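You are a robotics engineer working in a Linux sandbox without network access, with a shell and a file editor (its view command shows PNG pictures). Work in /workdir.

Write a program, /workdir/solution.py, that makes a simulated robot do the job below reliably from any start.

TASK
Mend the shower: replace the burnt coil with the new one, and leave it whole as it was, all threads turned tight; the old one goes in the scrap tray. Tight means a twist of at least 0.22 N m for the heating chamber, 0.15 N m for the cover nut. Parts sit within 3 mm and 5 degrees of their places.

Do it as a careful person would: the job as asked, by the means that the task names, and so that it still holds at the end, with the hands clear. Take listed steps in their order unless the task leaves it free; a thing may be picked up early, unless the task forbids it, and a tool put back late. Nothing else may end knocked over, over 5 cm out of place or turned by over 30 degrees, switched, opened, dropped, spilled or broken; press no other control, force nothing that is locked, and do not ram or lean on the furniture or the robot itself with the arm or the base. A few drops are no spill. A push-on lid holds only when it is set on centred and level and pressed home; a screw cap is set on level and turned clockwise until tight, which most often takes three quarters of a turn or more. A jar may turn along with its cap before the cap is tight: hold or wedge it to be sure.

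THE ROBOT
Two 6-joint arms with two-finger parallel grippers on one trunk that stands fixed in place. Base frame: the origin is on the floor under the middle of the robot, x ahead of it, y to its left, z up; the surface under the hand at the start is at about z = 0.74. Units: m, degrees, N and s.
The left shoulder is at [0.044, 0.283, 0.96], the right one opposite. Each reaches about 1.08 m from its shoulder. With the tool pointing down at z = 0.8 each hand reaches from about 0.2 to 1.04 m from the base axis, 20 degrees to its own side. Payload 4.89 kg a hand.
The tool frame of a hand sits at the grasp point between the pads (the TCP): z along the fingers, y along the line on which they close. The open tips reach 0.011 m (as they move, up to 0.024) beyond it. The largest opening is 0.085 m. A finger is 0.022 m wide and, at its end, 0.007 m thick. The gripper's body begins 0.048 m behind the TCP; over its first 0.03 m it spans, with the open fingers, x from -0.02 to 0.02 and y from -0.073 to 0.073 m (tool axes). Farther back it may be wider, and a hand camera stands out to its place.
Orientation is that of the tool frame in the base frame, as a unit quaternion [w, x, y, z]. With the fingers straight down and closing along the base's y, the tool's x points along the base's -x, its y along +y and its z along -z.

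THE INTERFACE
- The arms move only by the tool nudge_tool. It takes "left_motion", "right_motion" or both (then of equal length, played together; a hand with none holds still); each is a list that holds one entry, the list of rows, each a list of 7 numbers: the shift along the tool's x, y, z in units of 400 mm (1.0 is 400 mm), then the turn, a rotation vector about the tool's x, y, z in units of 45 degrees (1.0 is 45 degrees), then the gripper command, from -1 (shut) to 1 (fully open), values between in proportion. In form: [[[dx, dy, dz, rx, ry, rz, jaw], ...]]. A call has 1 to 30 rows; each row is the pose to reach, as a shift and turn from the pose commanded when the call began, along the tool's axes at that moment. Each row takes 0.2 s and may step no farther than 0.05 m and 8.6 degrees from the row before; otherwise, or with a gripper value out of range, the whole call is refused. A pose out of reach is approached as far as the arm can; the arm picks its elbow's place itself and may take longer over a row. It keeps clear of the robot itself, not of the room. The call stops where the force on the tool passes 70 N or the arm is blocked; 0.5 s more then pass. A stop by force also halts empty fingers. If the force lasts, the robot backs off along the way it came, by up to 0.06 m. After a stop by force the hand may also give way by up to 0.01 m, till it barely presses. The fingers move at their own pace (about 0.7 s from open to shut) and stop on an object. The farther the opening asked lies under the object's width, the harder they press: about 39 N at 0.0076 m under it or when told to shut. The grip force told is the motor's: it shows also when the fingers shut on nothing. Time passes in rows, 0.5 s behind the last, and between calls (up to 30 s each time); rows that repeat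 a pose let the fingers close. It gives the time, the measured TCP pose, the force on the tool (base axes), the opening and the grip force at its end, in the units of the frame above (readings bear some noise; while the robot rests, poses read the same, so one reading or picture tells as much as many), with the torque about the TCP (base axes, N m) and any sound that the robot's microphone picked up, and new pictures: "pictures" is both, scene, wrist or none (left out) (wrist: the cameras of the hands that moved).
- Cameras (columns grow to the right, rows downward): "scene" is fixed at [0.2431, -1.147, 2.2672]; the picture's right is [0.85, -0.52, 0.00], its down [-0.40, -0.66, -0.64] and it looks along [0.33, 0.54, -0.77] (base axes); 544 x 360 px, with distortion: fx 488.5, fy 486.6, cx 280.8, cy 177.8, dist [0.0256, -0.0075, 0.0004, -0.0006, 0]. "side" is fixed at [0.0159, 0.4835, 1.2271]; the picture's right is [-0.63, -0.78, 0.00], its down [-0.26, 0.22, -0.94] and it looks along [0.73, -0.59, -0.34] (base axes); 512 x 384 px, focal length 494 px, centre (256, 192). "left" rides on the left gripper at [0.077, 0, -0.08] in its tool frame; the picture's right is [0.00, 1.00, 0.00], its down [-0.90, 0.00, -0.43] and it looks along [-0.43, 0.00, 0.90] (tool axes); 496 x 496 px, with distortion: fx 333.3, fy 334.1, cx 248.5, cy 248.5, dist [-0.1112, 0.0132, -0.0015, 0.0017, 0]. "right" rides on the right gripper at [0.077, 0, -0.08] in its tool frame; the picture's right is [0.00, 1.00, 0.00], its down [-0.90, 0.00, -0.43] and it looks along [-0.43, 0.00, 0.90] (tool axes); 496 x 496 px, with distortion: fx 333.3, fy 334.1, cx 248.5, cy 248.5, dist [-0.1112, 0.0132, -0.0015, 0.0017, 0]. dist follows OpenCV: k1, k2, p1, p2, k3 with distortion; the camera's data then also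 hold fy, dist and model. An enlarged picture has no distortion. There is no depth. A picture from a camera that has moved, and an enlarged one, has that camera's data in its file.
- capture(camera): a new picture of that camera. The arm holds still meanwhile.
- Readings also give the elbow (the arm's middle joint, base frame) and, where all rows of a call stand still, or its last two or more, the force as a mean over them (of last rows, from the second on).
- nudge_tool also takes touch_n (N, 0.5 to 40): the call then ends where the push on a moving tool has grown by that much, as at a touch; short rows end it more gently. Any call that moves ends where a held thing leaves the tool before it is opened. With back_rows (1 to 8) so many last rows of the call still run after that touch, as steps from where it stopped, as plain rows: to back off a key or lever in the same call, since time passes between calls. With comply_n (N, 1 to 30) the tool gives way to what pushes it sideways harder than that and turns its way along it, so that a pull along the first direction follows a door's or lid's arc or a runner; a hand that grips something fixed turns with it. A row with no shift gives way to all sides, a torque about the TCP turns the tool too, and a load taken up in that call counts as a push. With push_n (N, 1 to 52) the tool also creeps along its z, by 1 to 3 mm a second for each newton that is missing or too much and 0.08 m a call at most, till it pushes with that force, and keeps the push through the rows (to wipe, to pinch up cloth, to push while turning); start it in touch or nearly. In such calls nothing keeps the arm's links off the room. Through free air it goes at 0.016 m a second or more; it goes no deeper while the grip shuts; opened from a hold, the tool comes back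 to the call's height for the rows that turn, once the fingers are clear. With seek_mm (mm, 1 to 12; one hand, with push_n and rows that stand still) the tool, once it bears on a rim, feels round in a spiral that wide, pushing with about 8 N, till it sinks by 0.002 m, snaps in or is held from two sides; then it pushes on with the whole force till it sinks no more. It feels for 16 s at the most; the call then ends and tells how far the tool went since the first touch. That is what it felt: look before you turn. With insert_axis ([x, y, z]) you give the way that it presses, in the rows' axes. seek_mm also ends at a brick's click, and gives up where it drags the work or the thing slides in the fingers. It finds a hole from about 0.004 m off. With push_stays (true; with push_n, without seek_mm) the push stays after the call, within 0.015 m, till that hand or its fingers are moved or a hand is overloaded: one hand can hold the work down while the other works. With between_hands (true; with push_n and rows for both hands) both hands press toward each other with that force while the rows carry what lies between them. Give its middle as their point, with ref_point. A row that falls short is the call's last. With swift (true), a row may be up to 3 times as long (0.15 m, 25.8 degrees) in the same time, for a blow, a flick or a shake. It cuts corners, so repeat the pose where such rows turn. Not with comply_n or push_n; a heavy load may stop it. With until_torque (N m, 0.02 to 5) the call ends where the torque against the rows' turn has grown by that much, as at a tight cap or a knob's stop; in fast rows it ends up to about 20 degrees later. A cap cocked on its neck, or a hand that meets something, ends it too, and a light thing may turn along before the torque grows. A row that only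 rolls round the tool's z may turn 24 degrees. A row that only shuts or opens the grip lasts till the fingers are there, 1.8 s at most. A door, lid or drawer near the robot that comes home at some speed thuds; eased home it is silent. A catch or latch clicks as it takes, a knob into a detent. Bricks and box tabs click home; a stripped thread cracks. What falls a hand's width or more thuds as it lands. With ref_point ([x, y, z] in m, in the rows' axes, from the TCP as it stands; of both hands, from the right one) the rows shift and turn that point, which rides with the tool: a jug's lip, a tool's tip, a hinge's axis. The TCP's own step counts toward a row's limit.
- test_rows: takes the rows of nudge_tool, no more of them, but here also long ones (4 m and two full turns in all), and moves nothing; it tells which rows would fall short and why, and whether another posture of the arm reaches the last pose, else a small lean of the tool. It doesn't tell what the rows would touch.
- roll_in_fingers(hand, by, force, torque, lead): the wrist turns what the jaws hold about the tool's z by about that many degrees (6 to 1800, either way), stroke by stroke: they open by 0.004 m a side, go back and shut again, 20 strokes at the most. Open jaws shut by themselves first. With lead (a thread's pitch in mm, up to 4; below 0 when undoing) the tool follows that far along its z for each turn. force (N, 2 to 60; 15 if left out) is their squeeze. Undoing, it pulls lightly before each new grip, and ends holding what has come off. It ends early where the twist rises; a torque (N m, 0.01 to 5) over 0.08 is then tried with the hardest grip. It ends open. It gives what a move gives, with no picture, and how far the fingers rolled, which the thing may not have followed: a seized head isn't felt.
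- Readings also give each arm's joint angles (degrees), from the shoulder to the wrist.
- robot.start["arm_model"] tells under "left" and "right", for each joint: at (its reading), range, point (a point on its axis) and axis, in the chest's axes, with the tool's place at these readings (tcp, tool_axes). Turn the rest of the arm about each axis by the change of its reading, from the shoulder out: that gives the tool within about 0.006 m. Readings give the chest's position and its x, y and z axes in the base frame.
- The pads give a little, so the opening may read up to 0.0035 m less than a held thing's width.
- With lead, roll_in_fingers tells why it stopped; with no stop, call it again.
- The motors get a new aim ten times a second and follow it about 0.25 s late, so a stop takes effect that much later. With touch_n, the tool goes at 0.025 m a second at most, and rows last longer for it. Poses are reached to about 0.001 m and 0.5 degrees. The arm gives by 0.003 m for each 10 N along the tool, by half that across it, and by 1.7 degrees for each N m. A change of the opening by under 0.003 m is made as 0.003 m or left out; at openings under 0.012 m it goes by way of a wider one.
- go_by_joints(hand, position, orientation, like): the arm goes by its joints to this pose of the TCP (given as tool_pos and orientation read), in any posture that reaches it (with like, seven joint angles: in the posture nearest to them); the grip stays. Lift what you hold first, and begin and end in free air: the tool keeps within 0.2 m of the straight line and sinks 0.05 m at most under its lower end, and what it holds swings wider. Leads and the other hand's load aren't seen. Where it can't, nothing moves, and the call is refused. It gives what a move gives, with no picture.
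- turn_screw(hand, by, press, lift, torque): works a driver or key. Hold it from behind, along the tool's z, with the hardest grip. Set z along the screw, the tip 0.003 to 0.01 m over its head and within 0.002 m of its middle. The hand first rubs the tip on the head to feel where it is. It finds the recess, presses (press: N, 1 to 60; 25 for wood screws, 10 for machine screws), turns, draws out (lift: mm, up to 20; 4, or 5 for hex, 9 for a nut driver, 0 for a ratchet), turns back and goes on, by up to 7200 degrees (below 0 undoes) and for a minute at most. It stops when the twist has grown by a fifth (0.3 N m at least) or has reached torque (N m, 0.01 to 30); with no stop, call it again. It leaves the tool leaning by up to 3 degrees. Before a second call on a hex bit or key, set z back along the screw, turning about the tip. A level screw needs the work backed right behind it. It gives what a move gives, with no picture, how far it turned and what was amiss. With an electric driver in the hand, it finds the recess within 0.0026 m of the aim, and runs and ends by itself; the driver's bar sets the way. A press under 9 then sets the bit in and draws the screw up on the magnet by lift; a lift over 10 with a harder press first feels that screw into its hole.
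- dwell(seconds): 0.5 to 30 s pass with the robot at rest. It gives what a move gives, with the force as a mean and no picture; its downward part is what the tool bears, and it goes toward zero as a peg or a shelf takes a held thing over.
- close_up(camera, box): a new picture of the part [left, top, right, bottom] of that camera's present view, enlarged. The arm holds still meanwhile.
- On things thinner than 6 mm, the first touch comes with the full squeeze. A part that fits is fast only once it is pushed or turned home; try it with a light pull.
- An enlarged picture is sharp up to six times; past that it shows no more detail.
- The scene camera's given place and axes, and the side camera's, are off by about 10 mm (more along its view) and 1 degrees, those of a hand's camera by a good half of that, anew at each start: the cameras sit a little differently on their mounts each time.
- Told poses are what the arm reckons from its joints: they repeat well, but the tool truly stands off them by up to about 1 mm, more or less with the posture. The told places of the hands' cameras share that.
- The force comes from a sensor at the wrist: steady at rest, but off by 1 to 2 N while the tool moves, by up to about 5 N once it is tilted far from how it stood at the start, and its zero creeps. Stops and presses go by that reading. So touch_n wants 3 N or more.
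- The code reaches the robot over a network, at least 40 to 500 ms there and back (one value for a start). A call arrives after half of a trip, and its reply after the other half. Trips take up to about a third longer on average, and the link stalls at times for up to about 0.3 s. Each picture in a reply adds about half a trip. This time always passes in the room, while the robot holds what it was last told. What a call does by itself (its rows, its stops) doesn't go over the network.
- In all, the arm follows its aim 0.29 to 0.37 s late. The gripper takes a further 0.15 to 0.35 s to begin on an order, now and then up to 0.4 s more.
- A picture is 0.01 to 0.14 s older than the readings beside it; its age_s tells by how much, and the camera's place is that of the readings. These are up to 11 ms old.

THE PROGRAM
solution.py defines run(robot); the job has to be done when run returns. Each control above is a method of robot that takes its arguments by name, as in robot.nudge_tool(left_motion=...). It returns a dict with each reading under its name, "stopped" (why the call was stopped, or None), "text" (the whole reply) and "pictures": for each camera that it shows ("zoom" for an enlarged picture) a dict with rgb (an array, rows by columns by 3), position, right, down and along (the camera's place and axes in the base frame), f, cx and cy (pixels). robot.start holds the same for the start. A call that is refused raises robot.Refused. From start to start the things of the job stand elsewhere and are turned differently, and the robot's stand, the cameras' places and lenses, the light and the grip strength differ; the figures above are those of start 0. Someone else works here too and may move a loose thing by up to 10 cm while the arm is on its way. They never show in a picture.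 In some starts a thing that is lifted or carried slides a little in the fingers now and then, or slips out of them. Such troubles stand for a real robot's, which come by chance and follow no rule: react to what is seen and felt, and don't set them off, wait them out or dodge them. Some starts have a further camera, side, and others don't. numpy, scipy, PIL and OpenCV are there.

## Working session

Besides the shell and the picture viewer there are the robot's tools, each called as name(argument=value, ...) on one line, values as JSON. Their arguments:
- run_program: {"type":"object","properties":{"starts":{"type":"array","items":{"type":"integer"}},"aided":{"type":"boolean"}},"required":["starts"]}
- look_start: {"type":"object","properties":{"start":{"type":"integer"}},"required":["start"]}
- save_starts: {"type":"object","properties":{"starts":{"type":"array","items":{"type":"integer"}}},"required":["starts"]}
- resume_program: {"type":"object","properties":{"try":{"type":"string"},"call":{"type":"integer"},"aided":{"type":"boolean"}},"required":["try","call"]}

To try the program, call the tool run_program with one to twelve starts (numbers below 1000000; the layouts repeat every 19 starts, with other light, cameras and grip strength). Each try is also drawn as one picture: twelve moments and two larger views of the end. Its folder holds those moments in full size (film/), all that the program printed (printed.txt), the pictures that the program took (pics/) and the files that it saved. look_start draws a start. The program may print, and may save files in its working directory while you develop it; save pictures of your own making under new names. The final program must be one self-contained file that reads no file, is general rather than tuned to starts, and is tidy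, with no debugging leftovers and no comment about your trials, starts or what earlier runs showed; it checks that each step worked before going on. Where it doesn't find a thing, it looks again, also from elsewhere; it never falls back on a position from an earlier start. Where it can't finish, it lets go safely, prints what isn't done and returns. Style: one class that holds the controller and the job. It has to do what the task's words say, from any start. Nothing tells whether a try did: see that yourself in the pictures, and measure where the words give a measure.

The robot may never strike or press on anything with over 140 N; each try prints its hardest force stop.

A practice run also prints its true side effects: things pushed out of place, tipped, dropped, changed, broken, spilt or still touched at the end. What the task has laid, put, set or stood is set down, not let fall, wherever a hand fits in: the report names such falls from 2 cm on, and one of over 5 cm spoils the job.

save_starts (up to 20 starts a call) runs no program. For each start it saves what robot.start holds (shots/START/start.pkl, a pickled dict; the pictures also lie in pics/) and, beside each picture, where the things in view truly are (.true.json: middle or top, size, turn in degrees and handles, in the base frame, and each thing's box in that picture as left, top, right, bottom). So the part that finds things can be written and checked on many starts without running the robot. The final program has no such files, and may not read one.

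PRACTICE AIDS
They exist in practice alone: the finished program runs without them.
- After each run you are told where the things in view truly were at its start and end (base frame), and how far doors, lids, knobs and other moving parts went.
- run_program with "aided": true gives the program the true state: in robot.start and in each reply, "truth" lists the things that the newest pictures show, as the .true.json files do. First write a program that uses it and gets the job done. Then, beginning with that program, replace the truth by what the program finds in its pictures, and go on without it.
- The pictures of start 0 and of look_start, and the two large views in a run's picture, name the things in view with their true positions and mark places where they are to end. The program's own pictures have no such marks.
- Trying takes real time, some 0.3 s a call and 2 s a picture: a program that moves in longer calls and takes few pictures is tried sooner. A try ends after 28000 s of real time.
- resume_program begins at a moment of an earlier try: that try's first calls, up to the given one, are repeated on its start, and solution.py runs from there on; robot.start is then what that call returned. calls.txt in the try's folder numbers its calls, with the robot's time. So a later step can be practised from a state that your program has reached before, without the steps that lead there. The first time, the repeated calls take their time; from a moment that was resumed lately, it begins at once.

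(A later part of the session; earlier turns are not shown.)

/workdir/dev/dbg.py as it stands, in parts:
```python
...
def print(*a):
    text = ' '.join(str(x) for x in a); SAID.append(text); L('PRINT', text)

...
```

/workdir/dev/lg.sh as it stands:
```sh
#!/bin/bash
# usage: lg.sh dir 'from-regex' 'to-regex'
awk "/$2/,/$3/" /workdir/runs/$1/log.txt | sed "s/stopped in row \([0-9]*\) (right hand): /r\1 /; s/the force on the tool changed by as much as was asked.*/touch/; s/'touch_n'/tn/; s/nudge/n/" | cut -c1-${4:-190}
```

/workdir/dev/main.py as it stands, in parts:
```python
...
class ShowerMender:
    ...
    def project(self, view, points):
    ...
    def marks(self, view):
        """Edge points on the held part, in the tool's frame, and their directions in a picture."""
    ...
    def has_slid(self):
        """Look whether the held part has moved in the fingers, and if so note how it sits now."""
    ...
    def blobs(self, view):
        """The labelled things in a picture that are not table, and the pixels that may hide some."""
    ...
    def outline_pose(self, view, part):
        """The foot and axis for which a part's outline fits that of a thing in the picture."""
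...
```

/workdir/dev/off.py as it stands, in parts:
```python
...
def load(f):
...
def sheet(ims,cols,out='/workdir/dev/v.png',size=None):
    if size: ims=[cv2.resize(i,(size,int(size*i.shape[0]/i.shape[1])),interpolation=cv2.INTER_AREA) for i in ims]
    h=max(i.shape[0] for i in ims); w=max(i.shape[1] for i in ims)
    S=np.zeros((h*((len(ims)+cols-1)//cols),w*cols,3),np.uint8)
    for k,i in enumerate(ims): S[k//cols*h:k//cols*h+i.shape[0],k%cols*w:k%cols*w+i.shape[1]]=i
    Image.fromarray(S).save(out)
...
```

```bash
cd /workdir; dev/lg.sh 020_start2 '^> fit_coil' '^> mount' 170 | head -120
```

```text
> fit_coil()
> take_off(new coil)
> find(new coil)
> measure(new coil, [0.822, -0.2211, 0.7529])
  #170 t=310.3 n1  p=[768.0, 78.5, 989.1] F=[-0.1, -0.3, -0.5] Tz=0.0 w=85.3 g=0.1 j6=0.1 
  #171 t=313.4 n12  p=[811.9, -222.1, 834.2] F=[0.3, 0.8, 0.1] Tz=0.02 w=85.3 g=0.0 j6=-0.1 
  #172 t=None close {'box': [141, 163, 335, 357]}
> outline_pose(view, new coil)
< outline_pose -> None  1.0276738689630884
< measure -> False err=[1.0, 0.9, -0.1] truth=[0.821, -0.222, 0.753] yaw=-100.0 tilt=90 fresh=True 
  #173 t=315.6 n6  p=[761.7, -226.1, 989.7] F=[0.4, -0.3, -0.5] Tz=0.0 w=85.3 g=0.1 j6=0.0 
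  #174 t=None captu {}
> measure(new coil, [0.8151, -0.2226, 0.7649])
  #175 t=317.8 n6  p=[805.0, -223.8, 833.8] F=[0.3, 0.1, 0.0] Tz=0.01 w=85.3 g=0.1 j6=-0.1 
  #176 t=None close {'box': [136, 169, 341, 374]}
> outline_pose(view, new coil)
< outline_pose -> None  3.266378143452922
< measure -> False  
> measure(new coil, [0.8536, -0.4738, 0.7649])
  #177 t=320.9 n10  p=[843.9, -471.4, 870.3] F=[-0.1, 0.1, -0.2] Tz=0.01 w=85.3 g=0.1 j6=0.2 
  #178 t=None close {'box': [153, 155, 326, 328]}
> outline_pose(view, new coil)
< outline_pose -> None  21.32526690481399
< measure -> False  
  #179 t=324.8 n15  p=[659.2, -199.9, 1169.8] F=[0.4, -0.7, -0.3] Tz=0.02 w=85.3 g=0.1 j6=-0.1 
  #180 t=None captu {}
> measure(new coil, [1.0105, -0.289, 0.7649])
  #181 t=327.7 n13  p=[893.1, -262.6, 1073.0] F=[0.2, -0.3, -0.2] Tz=0.01 w=85.3 g=0.0 j6=-0.8 
  #182 go_by_joints REFUSED it found no way there; nothing moved
  #183 t=None close {'box': [178, 206, 260, 288]}
> outline_pose(view, new coil)
< outline_pose -> None  None
< measure -> False  
  #184 t=331.1 n11  p=[659.7, -449.6, 1170.0] F=[0.1, -0.3, -0.7] Tz=-0.01 w=85.3 g=0.1 j6=-0.1 
  #185 t=None captu {}
  #186 t=335.4 n13  p=[501.1, -99.4, 1170.2] F=[0.0, -0.2, -0.1] Tz=0.01 w=85.3 g=0.0 j6=0.3 
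  #187 t=None captu {}
> measure(new coil, [1.0019, -0.4294, 0.7649])
  #188 t=340.0 n21  p=[915.1, -376.9, 1053.4] F=[-0.2, -1.0, -0.3] Tz=0.01 w=85.3 g=0.0 j6=-2.2 
  #189 go_by_joints REFUSED it found no way there; nothing moved
  #190 t=None close {'box': [162, 192, 249, 280]}
> outline_pose(view, new coil)
< outline_pose -> None  None
< measure -> False  
  #191 t=345.8 n19  p=[599.2, 81.2, 1169.7] F=[0.7, -0.3, -0.6] Tz=-0.01 w=85.3 g=0.0 j6=0.4 
  #192 t=None captu {}
  #193 t=351.4 n24  p=[718.5, -599.2, 1150.8] F=[0.4, 0.0, 0.2] Tz=0.0 w=85.3 g=0.0 j6=0.2 
  #194 t=None captu {}
> measure(new coil, [0.8487, -0.2727, 0.7649])
  #195 t=355.5 n16  p=[838.5, -272.2, 845.6] F=[0.5, -0.1, 0.0] Tz=-0.01 w=85.3 g=0.1 j6=0.4 
  #196 t=None close {'box': [141, 164, 335, 358]}
> outline_pose(view, new coil)
< outline_pose -> None  0.8036557755082969
< measure -> False  
  #197 t=360.6 n20  p=[498.1, -598.4, 1170.4] F=[0.2, 0.0, -0.8] Tz=-0.01 w=85.3 g=0.1 j6=0.1 
  #198 t=361.5 go_by  p=[500.2, -600.5, 1170.7] F=[-0.1, 0.3, -0.3] Tz=-0.02 w=85.3 g=0.0 j6=0.0 
  #199 t=None captu {}
> measure(new coil, [0.8404, -0.3664, 0.7649])
  #200 t=366.0 n18  p=[830.9, -365.5, 834.3] F=[-0.4, 0.0, -0.3] Tz=0.01 w=85.3 g=0.0 j6=0.0 
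  #201 t=None close {'box': [136, 167, 341, 372]}
> outline_pose(view, new coil)
< outline_pose -> None  None
< measure -> False  
  #202 t=372.1 n26  p=[500.1, 249.4, 1120.1] F=[0.2, -0.4, -0.3] Tz=0.01 w=85.3 g=0.0 j6=0.0 
  #203 t=None captu {}
! find: the new coil was not found
! take_off: the new coil was not found
! fit_coil: the new coil was not found
PRINT Trying again: the new coil was not found.
> empty_hand()
> fit_coil()
> take_off(new coil)
> dismount(new coil, 45)
> seize(new coil, ([0.8956, -0.2012, 0.8525], 5.75, 45, 0.0267))
  #204 t=373.7 n1  p=[500.2, 249.5, 1120.1] F=[0.3, -0.8, -0.3] Tz=0.01 w=45.2 g=0.0 j6=0.0 
  #205 t=378.8 n22  p=[896.1, -201.7, 912.9] F=[-0.1, -1.0, 1.2] Tz=0.06 w=45.2 g=0.0 j6=-0.2 
  #206 t=379.7 go_by  p=[895.9, -201.7, 912.6] F=[0.3, -1.1, 1.5] Tz=0.09 w=45.2 g=0.1 j6=-0.2 
  #207 t=382.8 n12 {tn: 6} p=[896.1, -201.3, 853.1] F=[0.6, -0.8, 1.7] Tz=0.07 w=45.2 g=0.0 j6=-0.2 
  #208 t=384.9 n1  p=[896.1, -201.3, 853.0] F=[0.3, -0.8, 1.9] Tz=0.06 w=0.0 g=34.3 j6=-0.2 
  #209 t=386.3 n1  p=[896.1, -201.3, 853.1] F=[0.3, -1.1, 1.7] Tz=0.09 w=44.5 g=0.0 j6=-0.2 
! seize: the fingers missed the new coil
! dismount: the fingers missed the new coil
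! take_off: the fingers missed the new coil
! fit_coil: the fingers missed the new coil
PRINT Trying again: the fingers missed the new coil.
> empty_hand()
> fit_coil()
> take_off(new coil)
> find(new coil)
> measure(new coil, [0.9097, -0.1998, 0.8329])
  #210 t=388.4 n1  p=[896.1, -201.2, 853.1] F=[0.5, -1.1, 2.0] Tz=0.1 w=84.7 g=0.2 j6=-0.2 
  #211 t=390.7 n8  p=[899.9, -201.1, 846.0] F=[0.3, 0.2, 0.1] Tz=-0.02 w=84.7 g=0.0 j6=-0.2 
  #212 t=None close {'box': [96, 207, 373, 484]}
> outline_pose(view, new coil)
< outline_pose -> None  None
< measure -> False err=[88.7, 22.2, 79.9] truth=[0.821, -0.222, 0.753] yaw=-100.0 tilt=90 fresh=True 
  #213 t=393.0 n6  p=[849.9, -206.2, 989.1] F=[0.3, -0.1, -0.5] Tz=-0.02 w=84.7 g=0.0 j6=-0.1 
  #214 t=None captu {}
> measure(new coil, [0.8184, -0.2228, 0.7649])
  #215 t=395.1 n6  p=[808.6, -223.9, 834.4] F=[0.1, -0.2, 0.6] Tz=0.0 w=84.7 g=0.0 j6=-0.2 
  #216 t=None close {'box': [136, 168, 341, 373]}
> outline_pose(view, new coil)
< outline_pose -> ([0.8177, -0.246, 0.7529], [0.1677, 0.9858, 0.0])  0.29292322353590033
< measure -> True err=[1.0, 1.2, -0.1] truth=[0.821, -0.222, 0.753] yaw=-100.0 tilt=90 fresh=True 
> pick_up(new coil)
> seize(new coil, ([0.8143, -0.2195, 0.7665], -9.651, 30, 0.051))
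  #217 t=397.1 n1  p=[808.6, -223.8, 834.6] F=[0.0, -0.2, 0.1] Tz=0.0 w=68.7 g=0.0 j6=-0.2 
  #218 t=399.2 n7  p=[814.5, -219.8, 802.6] F=[0.0, -0.9, 1.2] Tz=0.04 w=68.7 g=0.1 j6=15.3 
  #219 t=400.1 go_by  p=[814.4, -219.9, 802.6] F=[0.2, -0.9, 1.2] Tz=0.02 w=68.7 g=0.0 j6=15.3 
  #220 t=402.3 n8 {tn: 6} p=[814.2, -219.8, 766.4] F=[0.0, -0.7, 1.5] Tz=0.02 w=68.7 g=0.1 j6=15.3 
  #221 t=404.4 n1  p=[814.2, -219.8, 766.7] F=[0.1, -0.9, 1.1] Tz=0.01 w=50.7 g=43.8 j6=15.3 
  #222 t=None close {'box': [104, 176, 392, 464]}
> park()
> set_down([0.7, -0.16, 0.7394], -49.25)
  #223 t=407.4 n10  p=[694.9, -154.8, 791.9] F=[-0.4, -1.0, 0.4] Tz=0.02 w=50.7 g=43.3 j6=67.5 inhand=[-0.5, -0.2, -0.7] tilt=90 
> has_slid()
  #224 t=None close {'box': [104, 176, 392, 464]}
< has_slid -> False  [0.71 0.71]
  #225 t=410.7 n12 {tn: 4} p=[695.1, -154.5, 766.9] F=[0.1, -0.6, 1.7] Tz=0.0 w=50.7 g=43.6 j6=67.4 inhand=[0.1, 0.1, -1.0] tilt=90 STOP r11 touch
  #226 t=411.8 n4 {tn: 4} p=[695.0, -154.5, 766.9] F=[-0.6, -0.7, 2.7] Tz=0.01 w=50.7 g=43.1 j6=67.4 inhand=[0.0, 0.2, -1.0] tilt=90 STOP r3 touch
```

View /workdir/runs/020_start11/film.png

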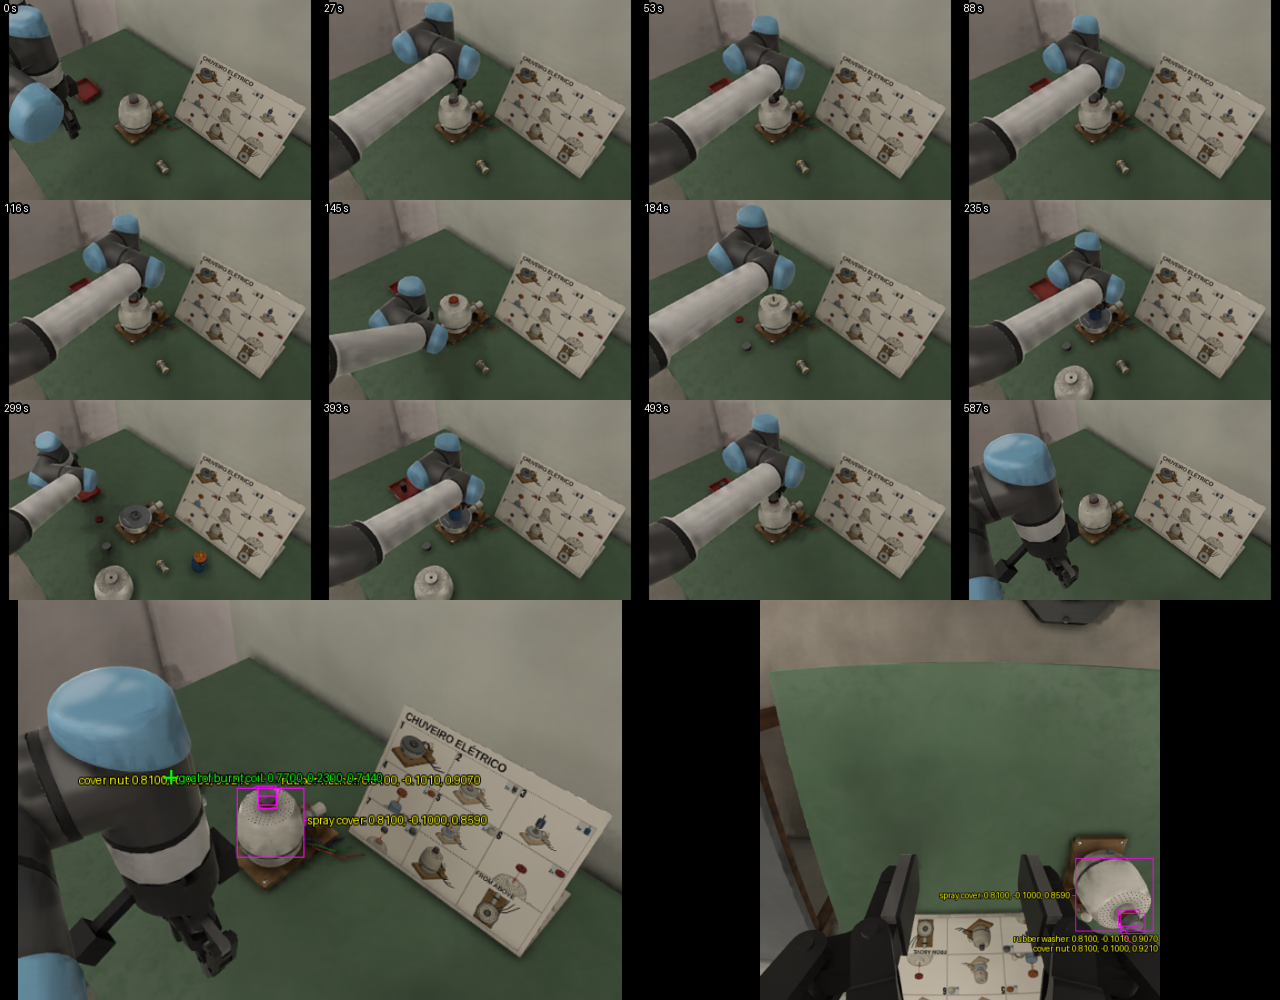

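```bash
cd /workdir/dev; cat > t9.py <<'E'
from off import *
ims=[]
for f in sys.argv[1:]:
    f='/workdir/runs/'+f+'.pkl'
    m,v=load(f); name=v.tag.split(' ',1)[1]; part=[p for p in m.parts if p.name==name][0]
    print(name, m.outline_pose(v,part), m.fit_error, v.truth.get(name))
    labels,hidden=m.blobs(v)
    ims+= [v.picture['rgb'], np.dstack([(labels>0)*255,hidden*255,0*labels]).astype(np.uint8)]
sheet(ims,4,size=350)
E
python t9.py 020_start2/p172 020_start2/p176 020_start2/p216 020_start2/p196
```

```text
new coil None 1.0276738689630884 {'name': 'new coil', 'centre': [0.821, -0.222, 0.753], 'size': [0.027, 0.027, 0.051], 'yaw': -100.0, 'tilt': 90, 'foot_top_z': [0.74, 0.767]}
new coil None 3.266378143452922 {'name': 'new coil', 'centre': [0.821, -0.222, 0.753], 'size': [0.027, 0.027, 0.051], 'yaw': -100.0, 'tilt': 90, 'foot_top_z': [0.74, 0.767]}
new coil (array([ 0.8177, -0.246 ,  0.7529]), array([0.1677, 0.9858, 0.    ])) 0.29292322353590033 {'name': 'new coil', 'centre': [0.821, -0.222, 0.753], 'size': [0.027, 0.027, 0.051], 'yaw': -100.0, 'tilt': 90, 'foot_top_z': [0.74, 0.767]}
new coil None 0.8036557755082969 {'name': 'new coil', 'centre': [0.821, -0.222, 0.753], 'size': [0.027, 0.027, 0.051], 'yaw': -100.0, 'tilt': 90, 'foot_top_z': [0.74, 0.767]}
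```

View /workdir/dev/v.png

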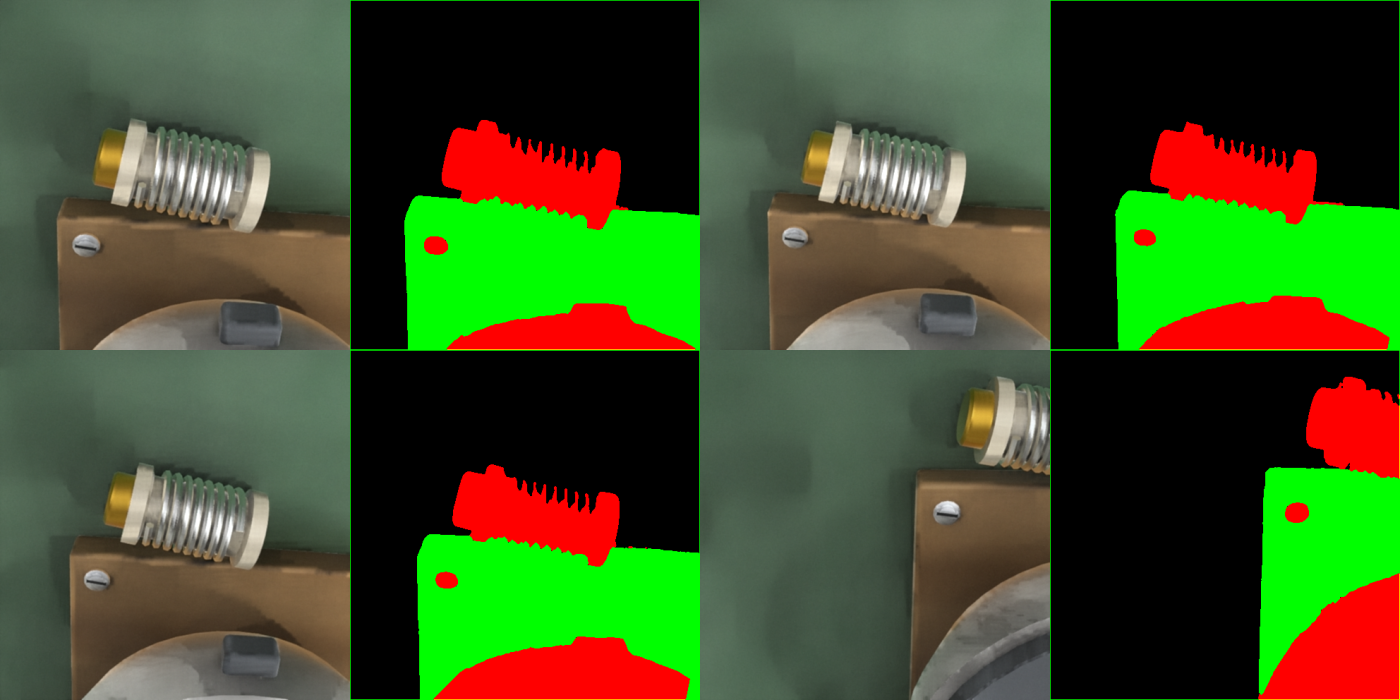

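```bash
cd /workdir; dev/lg.sh 020_start31 '^> put_on.heat' '^> put_on.spray' 170 | head -64; echo ======; dev/lg.sh 020_start8 '^> fit_coil' '^> put_on' 200 | head -100
```

```text
> put_on(heating chamber)
> take_off(heating chamber)
> find(heating chamber)
> measure(heating chamber, [0.86, -0.5, 0.7921])
  #184 t=336.5 n1  p=[747.1, -201.8, 853.4] F=[-1.3, 0.4, 1.0] Tz=-0.07 w=85.2 g=0.0 j6=-1.1 
  #185 t=339.6 n12  p=[850.0, -497.7, 929.9] F=[-0.4, -0.2, -0.4] Tz=0.0 w=85.2 g=0.1 j6=-0.1 
  #186 t=None close {'box': [131, 106, 371, 346]}
> outline_pose(view, heating chamber)
< outline_pose -> ([0.8603, -0.5002, 0.7381], [0.0, 0.0, 1.0])  0.35293160588004274
< measure -> True err=[0.3, -0.2, -1.9] truth=[0.86, -0.5, 0.794] yaw=-29.0 tilt=0 fresh=True 
> pick_up(heating chamber)
> seize(heating chamber, ([0.8603, -0.5002, 0.8047], -15.31, 0, 0.0525))
  #187 t=341.1 n1  p=[850.2, -497.8, 930.2] F=[-0.4, 0.0, -0.5] Tz=-0.03 w=70.4 g=0.0 j6=-0.1 
  #188 t=342.2 n2  p=[860.2, -500.5, 881.3] F=[0.0, -0.3, 0.7] Tz=0.0 w=70.4 g=0.1 j6=-0.1 
  #189 t=343.1 go_by  p=[860.2, -500.4, 881.8] F=[0.4, -0.4, -0.4] Tz=0.0 w=70.4 g=0.1 j6=-0.1 
  #190 t=347.0 n16 {tn: 6} p=[860.2, -500.7, 804.7] F=[-0.7, 0.1, 0.6] Tz=0.0 w=70.4 g=0.0 j6=-0.1 
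  #191 t=349.1 n1  p=[860.2, -500.8, 804.8] F=[0.1, -0.3, 0.2] Tz=0.0 w=52.4 g=40.6 j6=-0.1 
  #192 t=None close {'box': [18, 25, 489, 496]}
> mount(heating chamber, 166.9)
  #193 t=355.1 n26  p=[759.0, -199.6, 941.5] F=[0.3, -0.9, -0.5] Tz=-0.01 w=52.0 g=39.7 j6=-159.8 inhand=[0.0, 0.4, 1.8] tilt=1 
  #194 t=356.0 go_by  p=[759.6, -199.9, 941.8] F=[0.4, -0.4, -0.5] Tz=-0.01 w=52.0 g=40.3 j6=-159.7 inhand=[0.3, -0.0, 2.1] tilt=1 
> has_slid()
  #195 t=None close {'box': [18, 25, 489, 496]}
< has_slid -> True  [0.3  0.52]
! mount: the heating chamber has slid in the fingers
! put_on: the heating chamber has slid in the fingers
PRINT Trying again: the heating chamber has slid in the fingers.
> empty_hand()
> park()
> set_down([0.76, -0.42, 0.7382], -11.04)
  #196 t=362.2 n25  p=[759.6, -419.9, 833.4] F=[-0.1, 0.4, -0.2] Tz=0.01 w=52.0 g=40.6 j6=0.2 inhand=[-0.5, -0.0, -2.3] tilt=0 
> has_slid()
  #197 t=None close {'box': [24, 37, 483, 496]}
< has_slid -> False  [0.62 0.62]
  #198 t=365.4 n12 {tn: 4} p=[760.6, -420.2, 808.7] F=[0.1, -0.2, 0.5] Tz=-0.02 w=52.0 g=39.8 j6=0.0 inhand=[0.5, 0.1, -2.0] tilt=0 STOP r11 touch
  #199 t=366.5 n4 {tn: 4} p=[760.6, -420.1, 808.7] F=[-0.2, -0.2, 1.0] Tz=-0.02 w=52.0 g=39.4 j6=0.0 inhand=[-0.5, 0.2, -2.0] tilt=0 STOP r3 touch
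  #200 t=367.8 n1  p=[760.6, -420.1, 808.7] F=[-0.3, -0.5, 0.7] Tz=-0.01 w=69.2 g=0.0 j6=0.0 
> put_on(heating chamber)
> take_off(heating chamber)
> find(heating chamber)
> measure(heating chamber, [0.7605, -0.4201, 0.792])
  #201 t=369.1 n1  p=[760.6, -420.1, 808.7] F=[-0.2, -0.4, 0.5] Tz=-0.01 w=85.2 g=0.1 j6=0.0 
  #202 t=371.0 n6  p=[750.6, -418.4, 930.7] F=[0.2, -0.6, -0.4] Tz=-0.02 w=85.2 g=0.0 j6=0.0 
  #203 t=None close {'box': [132, 106, 371, 345]}
> outline_pose(view, heating chamber)
< outline_pose -> ([0.7601, -0.4203, 0.738], [0.0, 0.0, 1.0])  0.3406209866642647
< measure -> True err=[-0.9, -0.3, -2.0] truth=[0.761, -0.42, 0.794] yaw=-23.0 tilt=0 fresh=True 
> pick_up(heating chamber)
> seize(heating chamber, ([0.7601, -0.4203, 0.8046], -11.06, 0, 0.0525))
  #204 t=372.5 n1  p=[750.7, -418.5, 930.7] F=[0.3, -0.8, -0.5] Tz=-0.02 w=70.4 g=0.0 j6=0.0 
  #205 t=373.6 n2  p=[760.4, -420.4, 881.8] F=[0.2, -0.2, 0.8] Tz=0.0 w=70.4 g=0.0 j6=0.0 
  #206 t=374.5 go_by  p=[760.4, -420.3, 881.6] F=[-0.2, -0.2, 0.5] Tz=0.01 w=70.4 g=0.0 j6=0.0 
  #207 t=378.4 n16 {tn: 6} p=[760.6, -420.1, 804.4] F=[-0.2, -0.3, 0.7] Tz=0.01 w=70.4 g=0.1 j6=0.0 
  #208 t=380.4 n1  p=[760.5, -420.1, 804.5] F=[-0.4, -0.2, 0.7] Tz=0.0 w=52.0 g=40.3 j6=0.0 
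  #209 t=None close {'box': [18, 24, 489, 496]}
> mount(heating chamber, 166.9)
  #210 t=386.4 n25  p=[759.2, -199.6, 941.6] F=[-0.1, -0.6, -0.5] Tz=0.0 w=52.0 g=40.7 j6=-160.1 inhand=[0.5, 0.3, 1.1] tilt=0 
  #211 t=387.3 go_by  p=[759.2, -199.7, 941.8] F=[-0.2, -0.5, -0.6] Tz=0.0 w=52.0 g=40.7 j6=-160.1 inhand=[0.5, 0.2, 1.3] tilt=0 
> has_slid()
  #212 t=None close {'box': [18, 24, 489, 496]}
< has_slid -> True  [0.39 0.59]
! mount: the heating chamber has slid in the fingers
! put_on: the heating chamber has slid in the fingers
PRINT Trying again: the heating chamber has slid in the fingers.
======
> fit_coil()
> take_off(new coil)
> find(new coil)
> measure(new coil, [0.6309, -0.4814, 0.751])
  #163 t=320.0 n1  p=[622.7, 70.3, 987.7] F=[-0.6, -0.5, -0.4] Tz=0.0 w=84.7 g=0.0 j6=0.0 
  #164 t=324.9 n20  p=[621.1, -478.7, 832.6] F=[0.0, 0.5, 0.1] Tz=0.01 w=84.7 g=0.0 j6=-0.1 
  #165 t=None close {'box': [149, 173, 341, 364]}
> outline_pose(view, new coil)
< outline_pose -> ([0.6561, -0.4851, 0.751], [-0.9897, 0.1434, 0.0])  0.1703414849535737
< measure -> True err=[-0.1, -0.5, -2.0] truth=[0.631, -0.481, 0.753] yaw=-8.0 tilt=90 fresh=True 
> pick_up(new coil)
> seize(new coil, ([0.6309, -0.4815, 0.7649], 351.8, 0, 0.0267))
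  #166 t=327.0 n1  p=[621.1, -478.6, 832.7] F=[0.2, 0.4, 0.2] Tz=0.01 w=44.9 g=0.0 j6=0.0 
  #167 t=328.2 n2  p=[630.6, -481.4, 803.5] F=[-0.4, 0.2, 0.3] Tz=0.01 w=44.9 g=0.1 j6=-11.5 
  #168 t=329.2 go_by  p=[630.4, -481.4, 803.3] F=[-0.5, 0.5, 0.3] Tz=0.01 w=44.9 g=0.1 j6=-11.4 
  #169 t=331.7 n8 {tn: 6} p=[631.0, -481.3, 764.8] F=[-0.5, -0.2, 0.6] Tz=0.01 w=44.9 g=0.0 j6=-11.4 
  #170 t=333.3 n1  p=[631.0, -481.3, 764.9] F=[-0.5, -0.6, 0.9] Tz=0.02 w=26.8 g=33.8 j6=-11.4 
  #171 t=None close {'box': [94, 175, 389, 470]}
> park()
> set_down([0.6, -0.06, 0.7375], -128.2)
  #172 t=338.3 n19  p=[599.9, -59.8, 789.6] F=[-0.4, -0.4, -0.4] Tz=0.0 w=26.8 g=33.6 j6=150.0 inhand=[0.7, -0.4, -2.3] tilt=90 
> has_slid()
  #173 t=None close {'box': [94, 175, 389, 470]}
< has_slid -> False  [0.86 0.86]
  #174 t=341.8 n12 {tn: 4} p=[599.8, -60.0, 765.1] F=[0.1, 0.0, 1.1] Tz=0.01 w=26.8 g=33.8 j6=150.0 inhand=[0.9, -0.5, -2.8] tilt=90 STOP r11 touch
  #175 t=343.1 n4 {tn: 4} p=[599.8, -60.0, 765.1] F=[0.3, 0.0, 1.6] Tz=0.01 w=26.8 g=33.7 j6=150.0 inhand=[0.9, -0.5, -2.8] tilt=90 STOP r3 touch
  #176 t=344.5 n1  p=[599.7, -60.0, 765.1] F=[0.2, -0.2, 0.7] Tz=0.01 w=43.1 g=0.1 j6=150.0 
> take_off(new coil)
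> find(new coil)
> measure(new coil, [0.5998, -0.06, 0.7512])
  #177 t=346.1 n1  p=[599.7, -60.0, 765.1] F=[0.3, -0.1, 0.6] Tz=0.02 w=85.1 g=0.0 j6=150.0 
  #178 t=351.2 n21  p=[590.9, -63.5, 832.3] F=[0.3, -0.1, -0.2] Tz=0.0 w=85.1 g=0.1 j6=0.0 
  #179 t=None close {'box': [147, 171, 340, 363]}
> outline_pose(view, new coil)
< outline_pose -> ([0.5867, -0.0806, 0.751], [0.6169, 0.787, 0.0])  0.250700481495174
< measure -> True err=[0.4, 0.4, -3.0] truth=[0.602, -0.061, 0.754] yaw=-38.0 tilt=90 fresh=True 
> seize(new coil, ([0.6145, -0.0451, 0.7651], 51.91, -45, 0.0267))
  #180 t=353.2 n1  p=[590.9, -63.5, 832.2] F=[0.2, 0.0, -0.2] Tz=0.01 w=45.1 g=0.1 j6=0.1 
  #181 t=355.6 n8  p=[614.5, -45.3, 803.8] F=[-2.6, -1.3, 0.6] Tz=0.1 w=45.1 g=0.1 j6=-17.0 
  #182 t=356.6 go_by  p=[614.5, -45.4, 803.4] F=[-2.8, -1.7, 0.8] Tz=0.09 w=45.1 g=0.1 j6=-16.9 
  #183 t=359.1 n8 {tn: 6} p=[614.3, -45.6, 765.0] F=[-3.2, -1.2, 1.3] Tz=0.16 w=45.1 g=0.1 j6=-16.9 
  #184 t=361.4 n1  p=[614.3, -45.6, 765.1] F=[-3.0, -1.4, 1.4] Tz=0.13 w=26.4 g=34.1 j6=-16.9 
  #185 t=None close {'box': [103, 185, 380, 462]}
> mount(new coil, 6.939)
  #186 t=365.7 n16  p=[746.6, -201.5, 883.4] F=[2.0, -2.0, 2.7] Tz=0.29 w=26.4 g=33.9 j6=-0.1 inhand=[1.3, -0.2, 1.9] tilt=2 
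  #187 t=366.8 go_by  p=[746.6, -201.4, 883.2] F=[2.0, -2.2, 2.7] Tz=0.32 w=26.4 g=34.3 j6=-0.1 inhand=[1.1, -0.3, 1.7] tilt=2 
> has_slid()
  #188 t=None close {'box': [103, 185, 380, 462]}
< has_slid -> False  [0.52 0.63]
> feel_into_place(new coil)
  #189 t=370.1 n12 {tn: 4} p=[746.4, -201.5, 860.6] F=[2.2, -1.7, 2.0] Tz=0.27 w=26.4 g=33.9 j6=-0.1 inhand=[1.3, -0.2, 2.1] tilt=2 STOP r11 touch
  #190 t=371.4 n5 {tn: 4} p=[745.6, -201.5, 859.6] F=[1.2, -2.3, 1.2] Tz=0.25 w=26.4 g=34.2 j6=-0.1 inhand=[1.3, -0.2, 2.0] tilt=1 STOP r3 touch
  #191 t=372.7 n4 {tn: 4} p=[745.6, -201.5, 859.4] F=[2.3, -2.2, 1.8] Tz=0.29 w=26.4 g=34.0 j6=-0.1 inhand=[1.3, -0.2, 1.9] tilt=1 STOP r3 touch
  #192 t=390.5 n3 {'push_n': 6, 'seek_mm': 5} p=[744.1, -201.7, 855.8] F=[9.2, 6.0, 8.1] Tz=0.41 w=26.4 g=34.3 j6=2.3 inhand=[1.2, 0.7, 1.7] tilt=2  the right tool went since the first touch: [-0.0014
  #193 t=391.8 n3 {tn: 4} p=[744.1, -201.6, 855.9] F=[3.1, -1.5, 4.5] Tz=0.33 w=26.4 g=33.8 j6=2.3 inhand=[1.2, 0.6, 1.7] tilt=2 STOP r3 touch
  #194 t=398.1 n3 {'push_n': 6, 'seek_mm': 5} p=[744.3, -200.4, 855.8] F=[2.0, -2.7, 4.4] Tz=0.26 w=26.4 g=34.1 j6=0.8 inhand=[1.4, 0.4, 1.5] tilt=2 STOP r3 it sank and bears again, or is held from tw
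  #195 t=399.3 n3 {tn: 4} p=[744.2, -200.5, 855.8] F=[2.2, -2.8, 4.3] Tz=0.32 w=26.4 g=33.8 j6=0.8 inhand=[1.3, 0.5, 1.6] tilt=2 STOP r3 touch
< feel_into_place -> False err=[-156.6, 138.4, -84.0] truth=[0.759, -0.199, 0.835] yaw=-162.0 tilt=2 fresh=True 6.1
> lift_off(new coil)
  #196 t=402.0 n9  p=[744.4, -200.6, 882.4] F=[2.1, -2.2, 1.7] Tz=0.3 w=26.4 g=33.9 j6=0.8 inhand=[1.8, 0.6, 1.9] tilt=2 
! mount: the new coil does not go into its place
! fit_coil: the new coil does not go into its place
PRINT Trying again: the new coil does not go into its place.
> empty_hand()
> park()
> set_down([0.6, -0.06, 0.7375], 21.77)
  #197 t=405.7 n14  p=[617.8, -52.8, 790.5] F=[-2.8, -0.4, -1.0] Tz=0.05 w=26.4 g=33.6 j6=0.0 inhand=[2.0, -0.3, 1.2] tilt=89 
> has_slid()
  #198 t=None close {'box': [103, 185, 380, 462]}
< has_slid -> False  [0.72 0.75]
  #199 t=409.2 n12 {tn: 4} p=[617.8, -52.4, 766.9] F=[-3.2, -0.6, 0.3] Tz=0.06 w=26.4 g=33.2 j6=0.0 inhand=[1.5, 0.2, 1.3] tilt=90 STOP r11 touch
  #200 t=410.4 n4 {tn: 4} p=[617.8, -52.4, 766.9] F=[-2.9, -0.4, 0.1] Tz=0.06 w=26.4 g=34.5 j6=0.0 inhand=[1.5, 0.2, 1.3] tilt=90 STOP r3 touch
  #201 t=411.9 n1  p=[617.8, -52.4, 766.9] F=[-3.2, -0.5, -0.8] Tz=0.06 w=43.1 g=0.0 j6=0.0 
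> fit_coil()
> take_off(new coil)
> find(new coil)
> measure(new coil, [0.6, -0.0595, 0.7529])
  #202 t=414.2 n1  p=[617.8, -52.4, 766.9] F=[-3.2, -0.3, -1.0] Tz=0.07 w=85.1 g=0.0 j6=0.0 
  #203 t=416.3 n6  p=[591.3, -62.7, 832.4] F=[0.3, 0.1, 0.4] Tz=0.01 w=85.1 g=0.0 j6=0.1 
  #204 t=None close {'box': [146, 171, 341, 365]}
> outline_pose(view, new coil)
< outline_pose -> ([0.5745, -0.0692, 0.751], [0.9289, 0.3704, 0.0])  0.20649858180278788
< measure -> True err=[0.2, 0.3, -2.0] truth=[0.598, -0.06, 0.753] yaw=-69.0 tilt=90 fresh=True 
> seize(new coil, ([0.6165, -0.0525, 0.7651], 21.74, -45, 0.0267))
  #205 t=418.3 n1  p=[591.1, -63.0, 831.9] F=[0.1, 0.6, 0.4] Tz=0.02 w=45.1 g=0.0 j6=0.1 
  #206 t=420.6 n7  p=[616.9, -52.1, 803.5] F=[-3.2, -0.5, -1.0] Tz=0.05 w=45.1 g=0.0 j6=0.1 
  #207 t=421.7 go_by  p=[617.0, -52.2, 803.5] F=[-3.5, -0.2, -0.8] Tz=0.09 w=45.1 g=0.0 j6=0.1 
  #208 t=424.1 n8 {tn: 6} p=[616.3, -52.6, 765.3] F=[-3.1, -0.4, -0.8] Tz=0.06 w=45.1 g=0.0 j6=0.1 
  #209 t=425.7 n1  p=[616.4, -52.6, 765.5] F=[-3.4, -0.2, -0.8] Tz=0.08 w=26.4 g=33.5 j6=0.1 
  #210 t=None close {'box': [104, 185, 380, 461]}
> mount(new coil, 6.939)
  #211 t=429.9 n15  p=[745.2, -201.4, 883.7] F=[1.8, -1.6, 2.4] Tz=0.24 w=26.4 g=34.1 j6=0.2 inhand=[-0.0, -0.3, 0.4] tilt=3 
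  #212 t=430.9 go_by  p=[745.4, -201.4, 883.7] F=[2.0, -1.5, 2.4] Tz=0.22 w=26.4 g=33.6 j6=0.2 inhand=[0.0, -0.3, 0.2] tilt=3 
> has_slid()
  #213 t=None close {'box': [104, 185, 380, 461]}
< has_slid -> False  [0.59 0.67]
> feel_into_place(new coil)
  #214 t=434.4 n12 {tn: 4} p=[745.2, -201.6, 858.9] F=[-1.6, -2.7, 4.0] Tz=0.29 w=26.4 g=33.9 j6=0.2 inhand=[0.0, -0.2, 0.5] tilt=3 STOP r11 touch
  #215 t=435.7 n4 {tn: 4} p=[744.9, -201.7, 858.5] F=[2.0, -1.8, 2.0] Tz=0.26 w=26.4 g=33.8 j6=0.2 inhand=[0.2, -0.1, 1.2] tilt=3 STOP r3 touch
  #216 t=444.2 n3 {'push_n': 6, 'seek_mm': 5} p=[743.9, -202.6, 855.2] F=[2.6, -0.5, 3.5] Tz=0.27 w=26.4 g=33.9 j6=1.5 inhand=[0.1, -0.2, 0.9] tilt=3 STOP r3 it sank and bears again, or is held from t
```

```bash
cd /workdir; grep -h "^  shower" runs/01[789]*/log.txt runs/020*/log.txt | cut -c1-120; dev/lg.sh 020_start8 '#216 ' '^> put_on' 200 | head -20;  dev/lg.sh 020_start16 '^> mount.new' '^> put_on' 200 | head -20; dev/lg.sh 020_start31 '^> mount.new' '^> put_on' 200 | head -20
```

```text
  shower [ 0.7594 -0.1001  0.7386] [-0.6, -0.1] [-12.2, 4.0, 12.9] -0.22349573452473723
  shower [ 0.9096 -0.1998  0.7386] [-0.4, 0.2] [1.1, 5.0, -1.2] 0.1405496387909713
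  shower [ 0.8603 -0.2007  0.7398] [0.3, -0.7] [-1.4, 4.3, -10.1] 0.12395125818020093
  shower [ 0.8605 -0.1003  0.7401] [0.5, -0.3] [6.4, -1.7, -11.3] -0.028059661093225618
  shower [ 0.91   -0.2015  0.7385] [-0.0, -1.5] [-4.3, -1.2, -0.3] -0.16942371718058935
  shower [ 0.9104 -0.2004  0.7404] [0.4, -0.4] [8.6, 2.4, -12.5] 0.02674507899223494
  shower [ 0.8599 -0.1499  0.7393] [-0.1, 0.1] [2.1, -0.1, -4.0] -0.15885080998196982
  shower [ 0.76   -0.0996  0.7401] [-0.0, 0.4] [5.7, 5.0, -5.4] -0.10848728171736069
  shower [ 0.8098 -0.2501  0.7396] [-0.2, -0.1] [-0.8, 5.8, -3.3] 0.004842066930471417
  shower [ 0.7595 -0.2004  0.7392] [-0.5, -0.4] [2.5, -1.2, 4.0] -0.045313553567130405
  shower [ 0.8102 -0.2001  0.7393] [0.2, -0.1] [0.6, -0.3, -4.9] 0.21056472425838302
  shower [ 0.8601 -0.1998  0.7391] [0.1, 0.2] [3.6, 3.9, 0.5] -0.14086352482470754
  shower [ 0.8102 -0.1006  0.7394] [0.2, -0.6] [-4.8, 0.3, 10.3] -0.07987170248947047
  shower [ 0.7594 -0.2002  0.7378] [-0.6, -0.2] [-2.1, -1.5, -2.7] 0.40103364457560836
  shower [ 0.9101 -0.1996  0.739 ] [0.1, 0.4] [2.3, 3.2, -0.4] -0.09073710184725882
  shower [ 0.7598 -0.15    0.7399] [-0.2, 0.0] [1.3, 0.1, 3.4] -0.06888447162206045
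  shower [ 0.7601 -0.1     0.739 ] [0.1, 0.0] [-5.8, -1.5, 6.0] -0.1710621490768573
  shower [ 0.8099 -0.1001  0.739 ] [-0.1, -0.1] [1.2, -4.8, 0.7] -0.33125147979087727
  shower [ 0.86   -0.2002  0.7383] [-0.0, -0.2] [4.3, -0.5, -7.2] 0.041790339057858845
  shower [ 0.8099 -0.0997  0.7388] [-0.1, 0.3] [5.6, -3.1, 2.7] 0.2587326886801183
  shower [ 0.7599 -0.2003  0.739 ] [-0.1, -0.3] [-3.5, 3.7, -5.6] -0.1558496896479982
  shower [ 0.8598 -0.1003  0.7382] [-0.2, -0.3] [-6.6, -1.7, 12.7] 0.21856432130113707
  shower [ 0.8599 -0.2006  0.7387] [-0.1, -0.6] [1.9, -2.1, -4.7] -0.3561600440669686
  shower [ 0.9097 -0.1998  0.7394] [-0.3, 0.2] [1.3, 4.8, -1.9] 0.3693926733865937
  shower [ 0.8599 -0.1498  0.739 ] [-0.1, 0.2] [2.2, 0.1, -3.6] -0.10966779433264356
  shower [ 0.8603 -0.2007  0.7397] [0.3, -0.7] [-1.6, 4.2, -10.3] 0.10245393569863667
  shower [ 0.8102 -0.1007  0.7392] [0.2, -0.7] [-4.8, 0.5, 10.4] -0.16263626193171507
  shower [ 0.7596 -0.2     0.7382] [-0.4, 0.0] [-1.6, -1.9, -2.8] 0.4245348300942508
  shower [ 0.7598 -0.1499  0.7399] [-0.2, 0.1] [1.3, 0.1, 3.5] -0.0828267914650882
  shower [ 0.76   -0.1998  0.7375] [-0.0, 0.2] [4.0, 2.8, -1.7] 0.061971376877175854
  shower [ 0.8098 -0.2     0.7399] [-0.2, 0.0] [1.6, -0.9, 4.1] -0.08109715983689846
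  #216 t=444.2 n3 {'push_n': 6, 'seek_mm': 5} p=[743.9, -202.6, 855.2] F=[2.6, -0.5, 3.5] Tz=0.27 w=26.4 g=33.9 j6=1.5 inhand=[0.1, -0.2, 0.9] tilt=3 STOP r3 it sank and bears again, or is held from t
  #217 t=445.5 n3 {tn: 4} p=[743.9, -202.4, 855.2] F=[2.6, -1.2, 4.4] Tz=0.25 w=26.4 g=34.0 j6=1.5 inhand=[0.2, -0.4, 0.9] tilt=3 STOP r3 touch
  #218 t=453.7 n3 {'push_n': 6, 'seek_mm': 5} p=[744.9, -201.4, 854.9] F=[2.6, -1.3, 4.1] Tz=0.23 w=26.4 g=34.3 j6=0.0 inhand=[-0.1, -0.2, 0.7] tilt=1 STOP r3 it sank and bears again, or is held from 
  #219 t=455.0 n3 {tn: 4} p=[744.7, -201.5, 854.9] F=[2.7, -1.8, 3.5] Tz=0.26 w=26.4 g=33.4 j6=0.0 inhand=[0.5, 0.1, 0.1] tilt=1 STOP r3 touch
< feel_into_place -> True err=[-160.8, 140.3, -84.0] truth=[0.759, -0.2, 0.835] yaw=-162.0 tilt=1 fresh=True 4.5
> press_home(new coil)
  #220 t=456.4 n3  p=[744.6, -201.5, 854.8] F=[2.0, -1.7, 6.3] Tz=0.24 w=26.4 g=33.8 j6=0.0 inhand=[0.4, 0.0, 0.1] tilt=1 
  #221 t=457.9 n3  p=[744.6, -201.4, 854.6] F=[2.2, -1.9, 10.2] Tz=0.26 w=26.4 g=33.9 j6=0.0 inhand=[-0.3, -0.2, 0.7] tilt=1 
  #222 t=459.3 n3  p=[744.7, -201.3, 854.1] F=[1.9, -1.9, 14.0] Tz=0.26 w=26.4 g=33.8 j6=0.0 inhand=[0.2, -0.2, 0.9] tilt=2 
  #223 t=460.8 n3  p=[744.6, -201.7, 853.9] F=[1.8, -1.3, 16.5] Tz=0.23 w=26.4 g=33.6 j6=0.0 inhand=[0.0, 0.1, 0.9] tilt=2 
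  #224 t=462.2 n3  p=[745.1, -201.6, 853.0] F=[2.4, -1.8, 19.4] Tz=0.23 w=26.4 g=33.2 j6=0.1 inhand=[-0.2, 0.0, -0.1] tilt=0  heard: snap
  #225 t=464.5 n1  p=[745.0, -201.6, 853.0] F=[2.4, -1.5, 2.6] Tz=0.24 w=42.5 g=0.0 j6=0.1 
< mount -> None err=[-0.0, 0.2, -3.0] truth=[0.76, -0.2, 0.834] yaw=-162.0 tilt=0 fresh=True 
> empty_hand()
> put_on(heating chamber)
> mount(new coil, 12.84)
  #187 t=336.5 n18  p=[845.9, -103.7, 884.0] F=[2.7, -0.9, -1.0] Tz=0.17 w=26.5 g=33.6 j6=0.2 inhand=[1.7, -0.0, -0.6] tilt=0 
  #188 t=337.3 go_by  p=[845.9, -103.6, 884.2] F=[2.6, -0.5, -1.0] Tz=0.13 w=26.5 g=34.0 j6=0.1 inhand=[1.8, -0.1, -0.5] tilt=0 
> has_slid()
  #189 t=None close {'box': [91, 164, 413, 485]}
< has_slid -> False  [0.71 0.71]
> feel_into_place(new coil)
  #190 t=340.6 n12 {tn: 4} p=[846.8, -103.4, 859.1] F=[3.9, -0.7, -1.5] Tz=0.19 w=26.5 g=33.1 j6=0.1 inhand=[1.6, 0.6, -0.4] tilt=0 STOP r11 touch
  #191 t=341.8 n4 {tn: 4} p=[847.3, -103.3, 858.6] F=[3.1, -0.3, -2.0] Tz=0.11 w=26.5 g=33.9 j6=0.1 inhand=[2.3, 0.7, -0.4] tilt=0 STOP r3 touch
  #192 t=348.4 n3 {'push_n': 6, 'seek_mm': 5} p=[848.0, -102.4, 855.1] F=[2.4, -2.1, -0.7] Tz=0.21 w=26.5 g=33.5 j6=-0.6 inhand=[1.9, -0.3, -0.6] tilt=1 STOP r3 it sank and bears again, or is held fro
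  #193 t=349.4 n2 {tn: 4} p=[847.9, -102.4, 855.1] F=[3.0, -1.3, -0.4] Tz=0.19 w=26.5 g=33.9 j6=-0.6 inhand=[1.8, -0.3, -0.6] tilt=1 STOP r2 touch
< feel_into_place -> True err=[-192.0, 119.3, -83.3] truth=[0.86, -0.1, 0.835] yaw=-133.0 tilt=1 fresh=True 4.2
> press_home(new coil)
  #194 t=350.7 n3  p=[847.8, -102.4, 855.0] F=[3.1, -1.3, 2.3] Tz=0.2 w=26.5 g=34.1 j6=-0.6 inhand=[1.8, -0.3, -0.6] tilt=1 
  #195 t=351.9 n3  p=[847.8, -102.5, 854.8] F=[2.9, -1.5, 5.7] Tz=0.2 w=26.5 g=33.1 j6=-0.6 inhand=[1.7, -0.2, -0.7] tilt=1 
  #196 t=353.2 n3  p=[847.7, -102.5, 854.7] F=[2.5, -1.7, 9.4] Tz=0.19 w=26.5 g=33.9 j6=-0.6 inhand=[1.6, -0.2, -0.8] tilt=1 
  #197 t=354.4 n3  p=[847.8, -102.8, 854.5] F=[2.0, -1.7, 12.3] Tz=0.18 w=26.5 g=33.3 j6=-0.6 inhand=[2.2, 0.1, -0.2] tilt=1 
  #198 t=355.6 n3  p=[848.0, -103.2, 853.5] F=[1.9, -4.0, 14.5] Tz=0.16 w=26.5 g=33.8 j6=-0.5 inhand=[1.5, 0.5, -1.0] tilt=0  heard: snap
  #199 t=357.7 n1  p=[848.1, -103.3, 853.5] F=[3.2, -1.0, -1.7] Tz=0.19 w=42.4 g=0.1 j6=-0.4 
< mount -> None err=[-0.2, -0.3, -2.3] truth=[0.86, -0.1, 0.834] yaw=-133.0 tilt=0 fresh=True 
> mount(new coil, 6.93)
  #172 t=314.0 n17  p=[745.1, -201.9, 884.6] F=[-0.7, 0.4, 1.1] Tz=-0.07 w=26.9 g=40.8 j6=-0.2 inhand=[0.6, 0.3, -0.9] tilt=0 
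  #173 t=314.9 go_by  p=[745.3, -202.0, 884.5] F=[-1.0, 0.9, 0.9] Tz=-0.11 w=26.9 g=41.2 j6=-0.3 inhand=[0.6, 0.4, -1.1] tilt=0 
> has_slid()
  #174 t=None close {'box': [112, 172, 394, 454]}
< has_slid -> False  [0.69 0.69]
> feel_into_place(new coil)
  #175 t=318.2 n12 {tn: 4} p=[746.0, -201.9, 858.9] F=[0.1, 0.2, 1.1] Tz=-0.01 w=26.9 g=40.7 j6=-0.2 inhand=[0.8, 0.3, -0.6] tilt=0 STOP r11 touch
  #176 t=319.4 n4 {tn: 4} p=[746.6, -202.0, 858.7] F=[-0.6, 0.4, 1.3] Tz=-0.05 w=26.9 g=40.6 j6=-0.2 inhand=[0.9, 0.4, -1.1] tilt=0 STOP r3 touch
  #177 t=326.7 n3 {'push_n': 6, 'seek_mm': 5} p=[747.4, -201.2, 854.7] F=[-1.7, -0.5, 1.7] Tz=-0.07 w=26.9 g=40.8 j6=-1.2 inhand=[1.1, -0.4, -1.1] tilt=1 STOP r3 it sank and bears again, or is held fr
  #178 t=327.8 n2 {tn: 4} p=[747.3, -201.4, 854.7] F=[-1.0, 0.2, 1.7] Tz=-0.05 w=26.9 g=41.2 j6=-1.2 inhand=[1.0, -0.3, -1.0] tilt=1 STOP r2 touch
< feel_into_place -> True err=[-16.1, -223.2, -83.3] truth=[0.76, -0.2, 0.835] yaw=-172.0 tilt=1 fresh=True 3.3
> press_home(new coil)
  #179 t=329.1 n3  p=[747.2, -201.4, 854.6] F=[-1.3, 0.1, 5.3] Tz=-0.06 w=26.9 g=40.9 j6=-1.2 inhand=[0.9, -0.3, -1.0] tilt=1 
  #180 t=330.4 n3  p=[747.1, -201.4, 854.4] F=[-1.1, 0.2, 8.8] Tz=-0.07 w=26.9 g=41.1 j6=-1.2 inhand=[0.8, -0.3, -1.1] tilt=1 
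  #181 t=331.6 n3  p=[747.4, -201.5, 854.3] F=[-3.4, -0.9, 13.0] Tz=-0.04 w=26.9 g=41.0 j6=-1.3 inhand=[0.9, -0.1, -1.4] tilt=1 
  #182 t=332.9 n3  p=[747.1, -201.8, 853.4] F=[-2.1, -1.0, 15.7] Tz=-0.07 w=26.9 g=41.1 j6=-1.2 inhand=[0.8, 0.1, -1.1] tilt=0  heard: snap
  #183 t=335.0 n1  p=[747.1, -201.8, 853.3] F=[-1.2, 0.3, 1.3] Tz=-0.07 w=42.3 g=0.0 j6=-1.1 
< mount -> None err=[-0.4, 0.0, -2.3] truth=[0.76, -0.2, 0.834] yaw=-172.0 tilt=0 fresh=True 
> empty_hand()
```

```bash
cd /workdir/dev; cat > t10.py <<'E'
from off import *
ims=[]
for a,b in zip(sys.argv[1::2],sys.argv[2::2]):
    m,v=load('/workdir/runs/'+a+'.pkl'); marks=m.marks(v)
    m2,v2=load('/workdir/runs/'+b+'.pkl'); m2.held.marks=marks; m2.look_at_held=lambda: v2
    f0=m2.held.foot.copy()
    for mm_,vv in ((m,v),(m2,v2)):
        im=vv.picture['rgb'].copy()
        ims.append(im.copy())
        for u in mm_.project(vv,marks[0]@vv.axes.T+vv.position): cv2.circle(im,(int(round(u[0])),int(round(u[1]))),1,(255,255,0),-1)
        ims.append(im)
    print(m2.has_slid(),m2.slide_scores,m2.held.foot-f0,m2.held.axis)
sheet(ims,4,size=400)
E
python t10.py 020_start31/p192 020_start31/p195 020_start31/p209 020_start31/p212
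```

```text
True (np.float32(0.3028832), np.float32(0.5180763)) [0.    0.    0.004] [-0.0015  0.     -1.    ]
True (np.float32(0.3895135), np.float32(0.5869099)) [0.    0.    0.003] [ 0.0022  0.     -1.    ]
```

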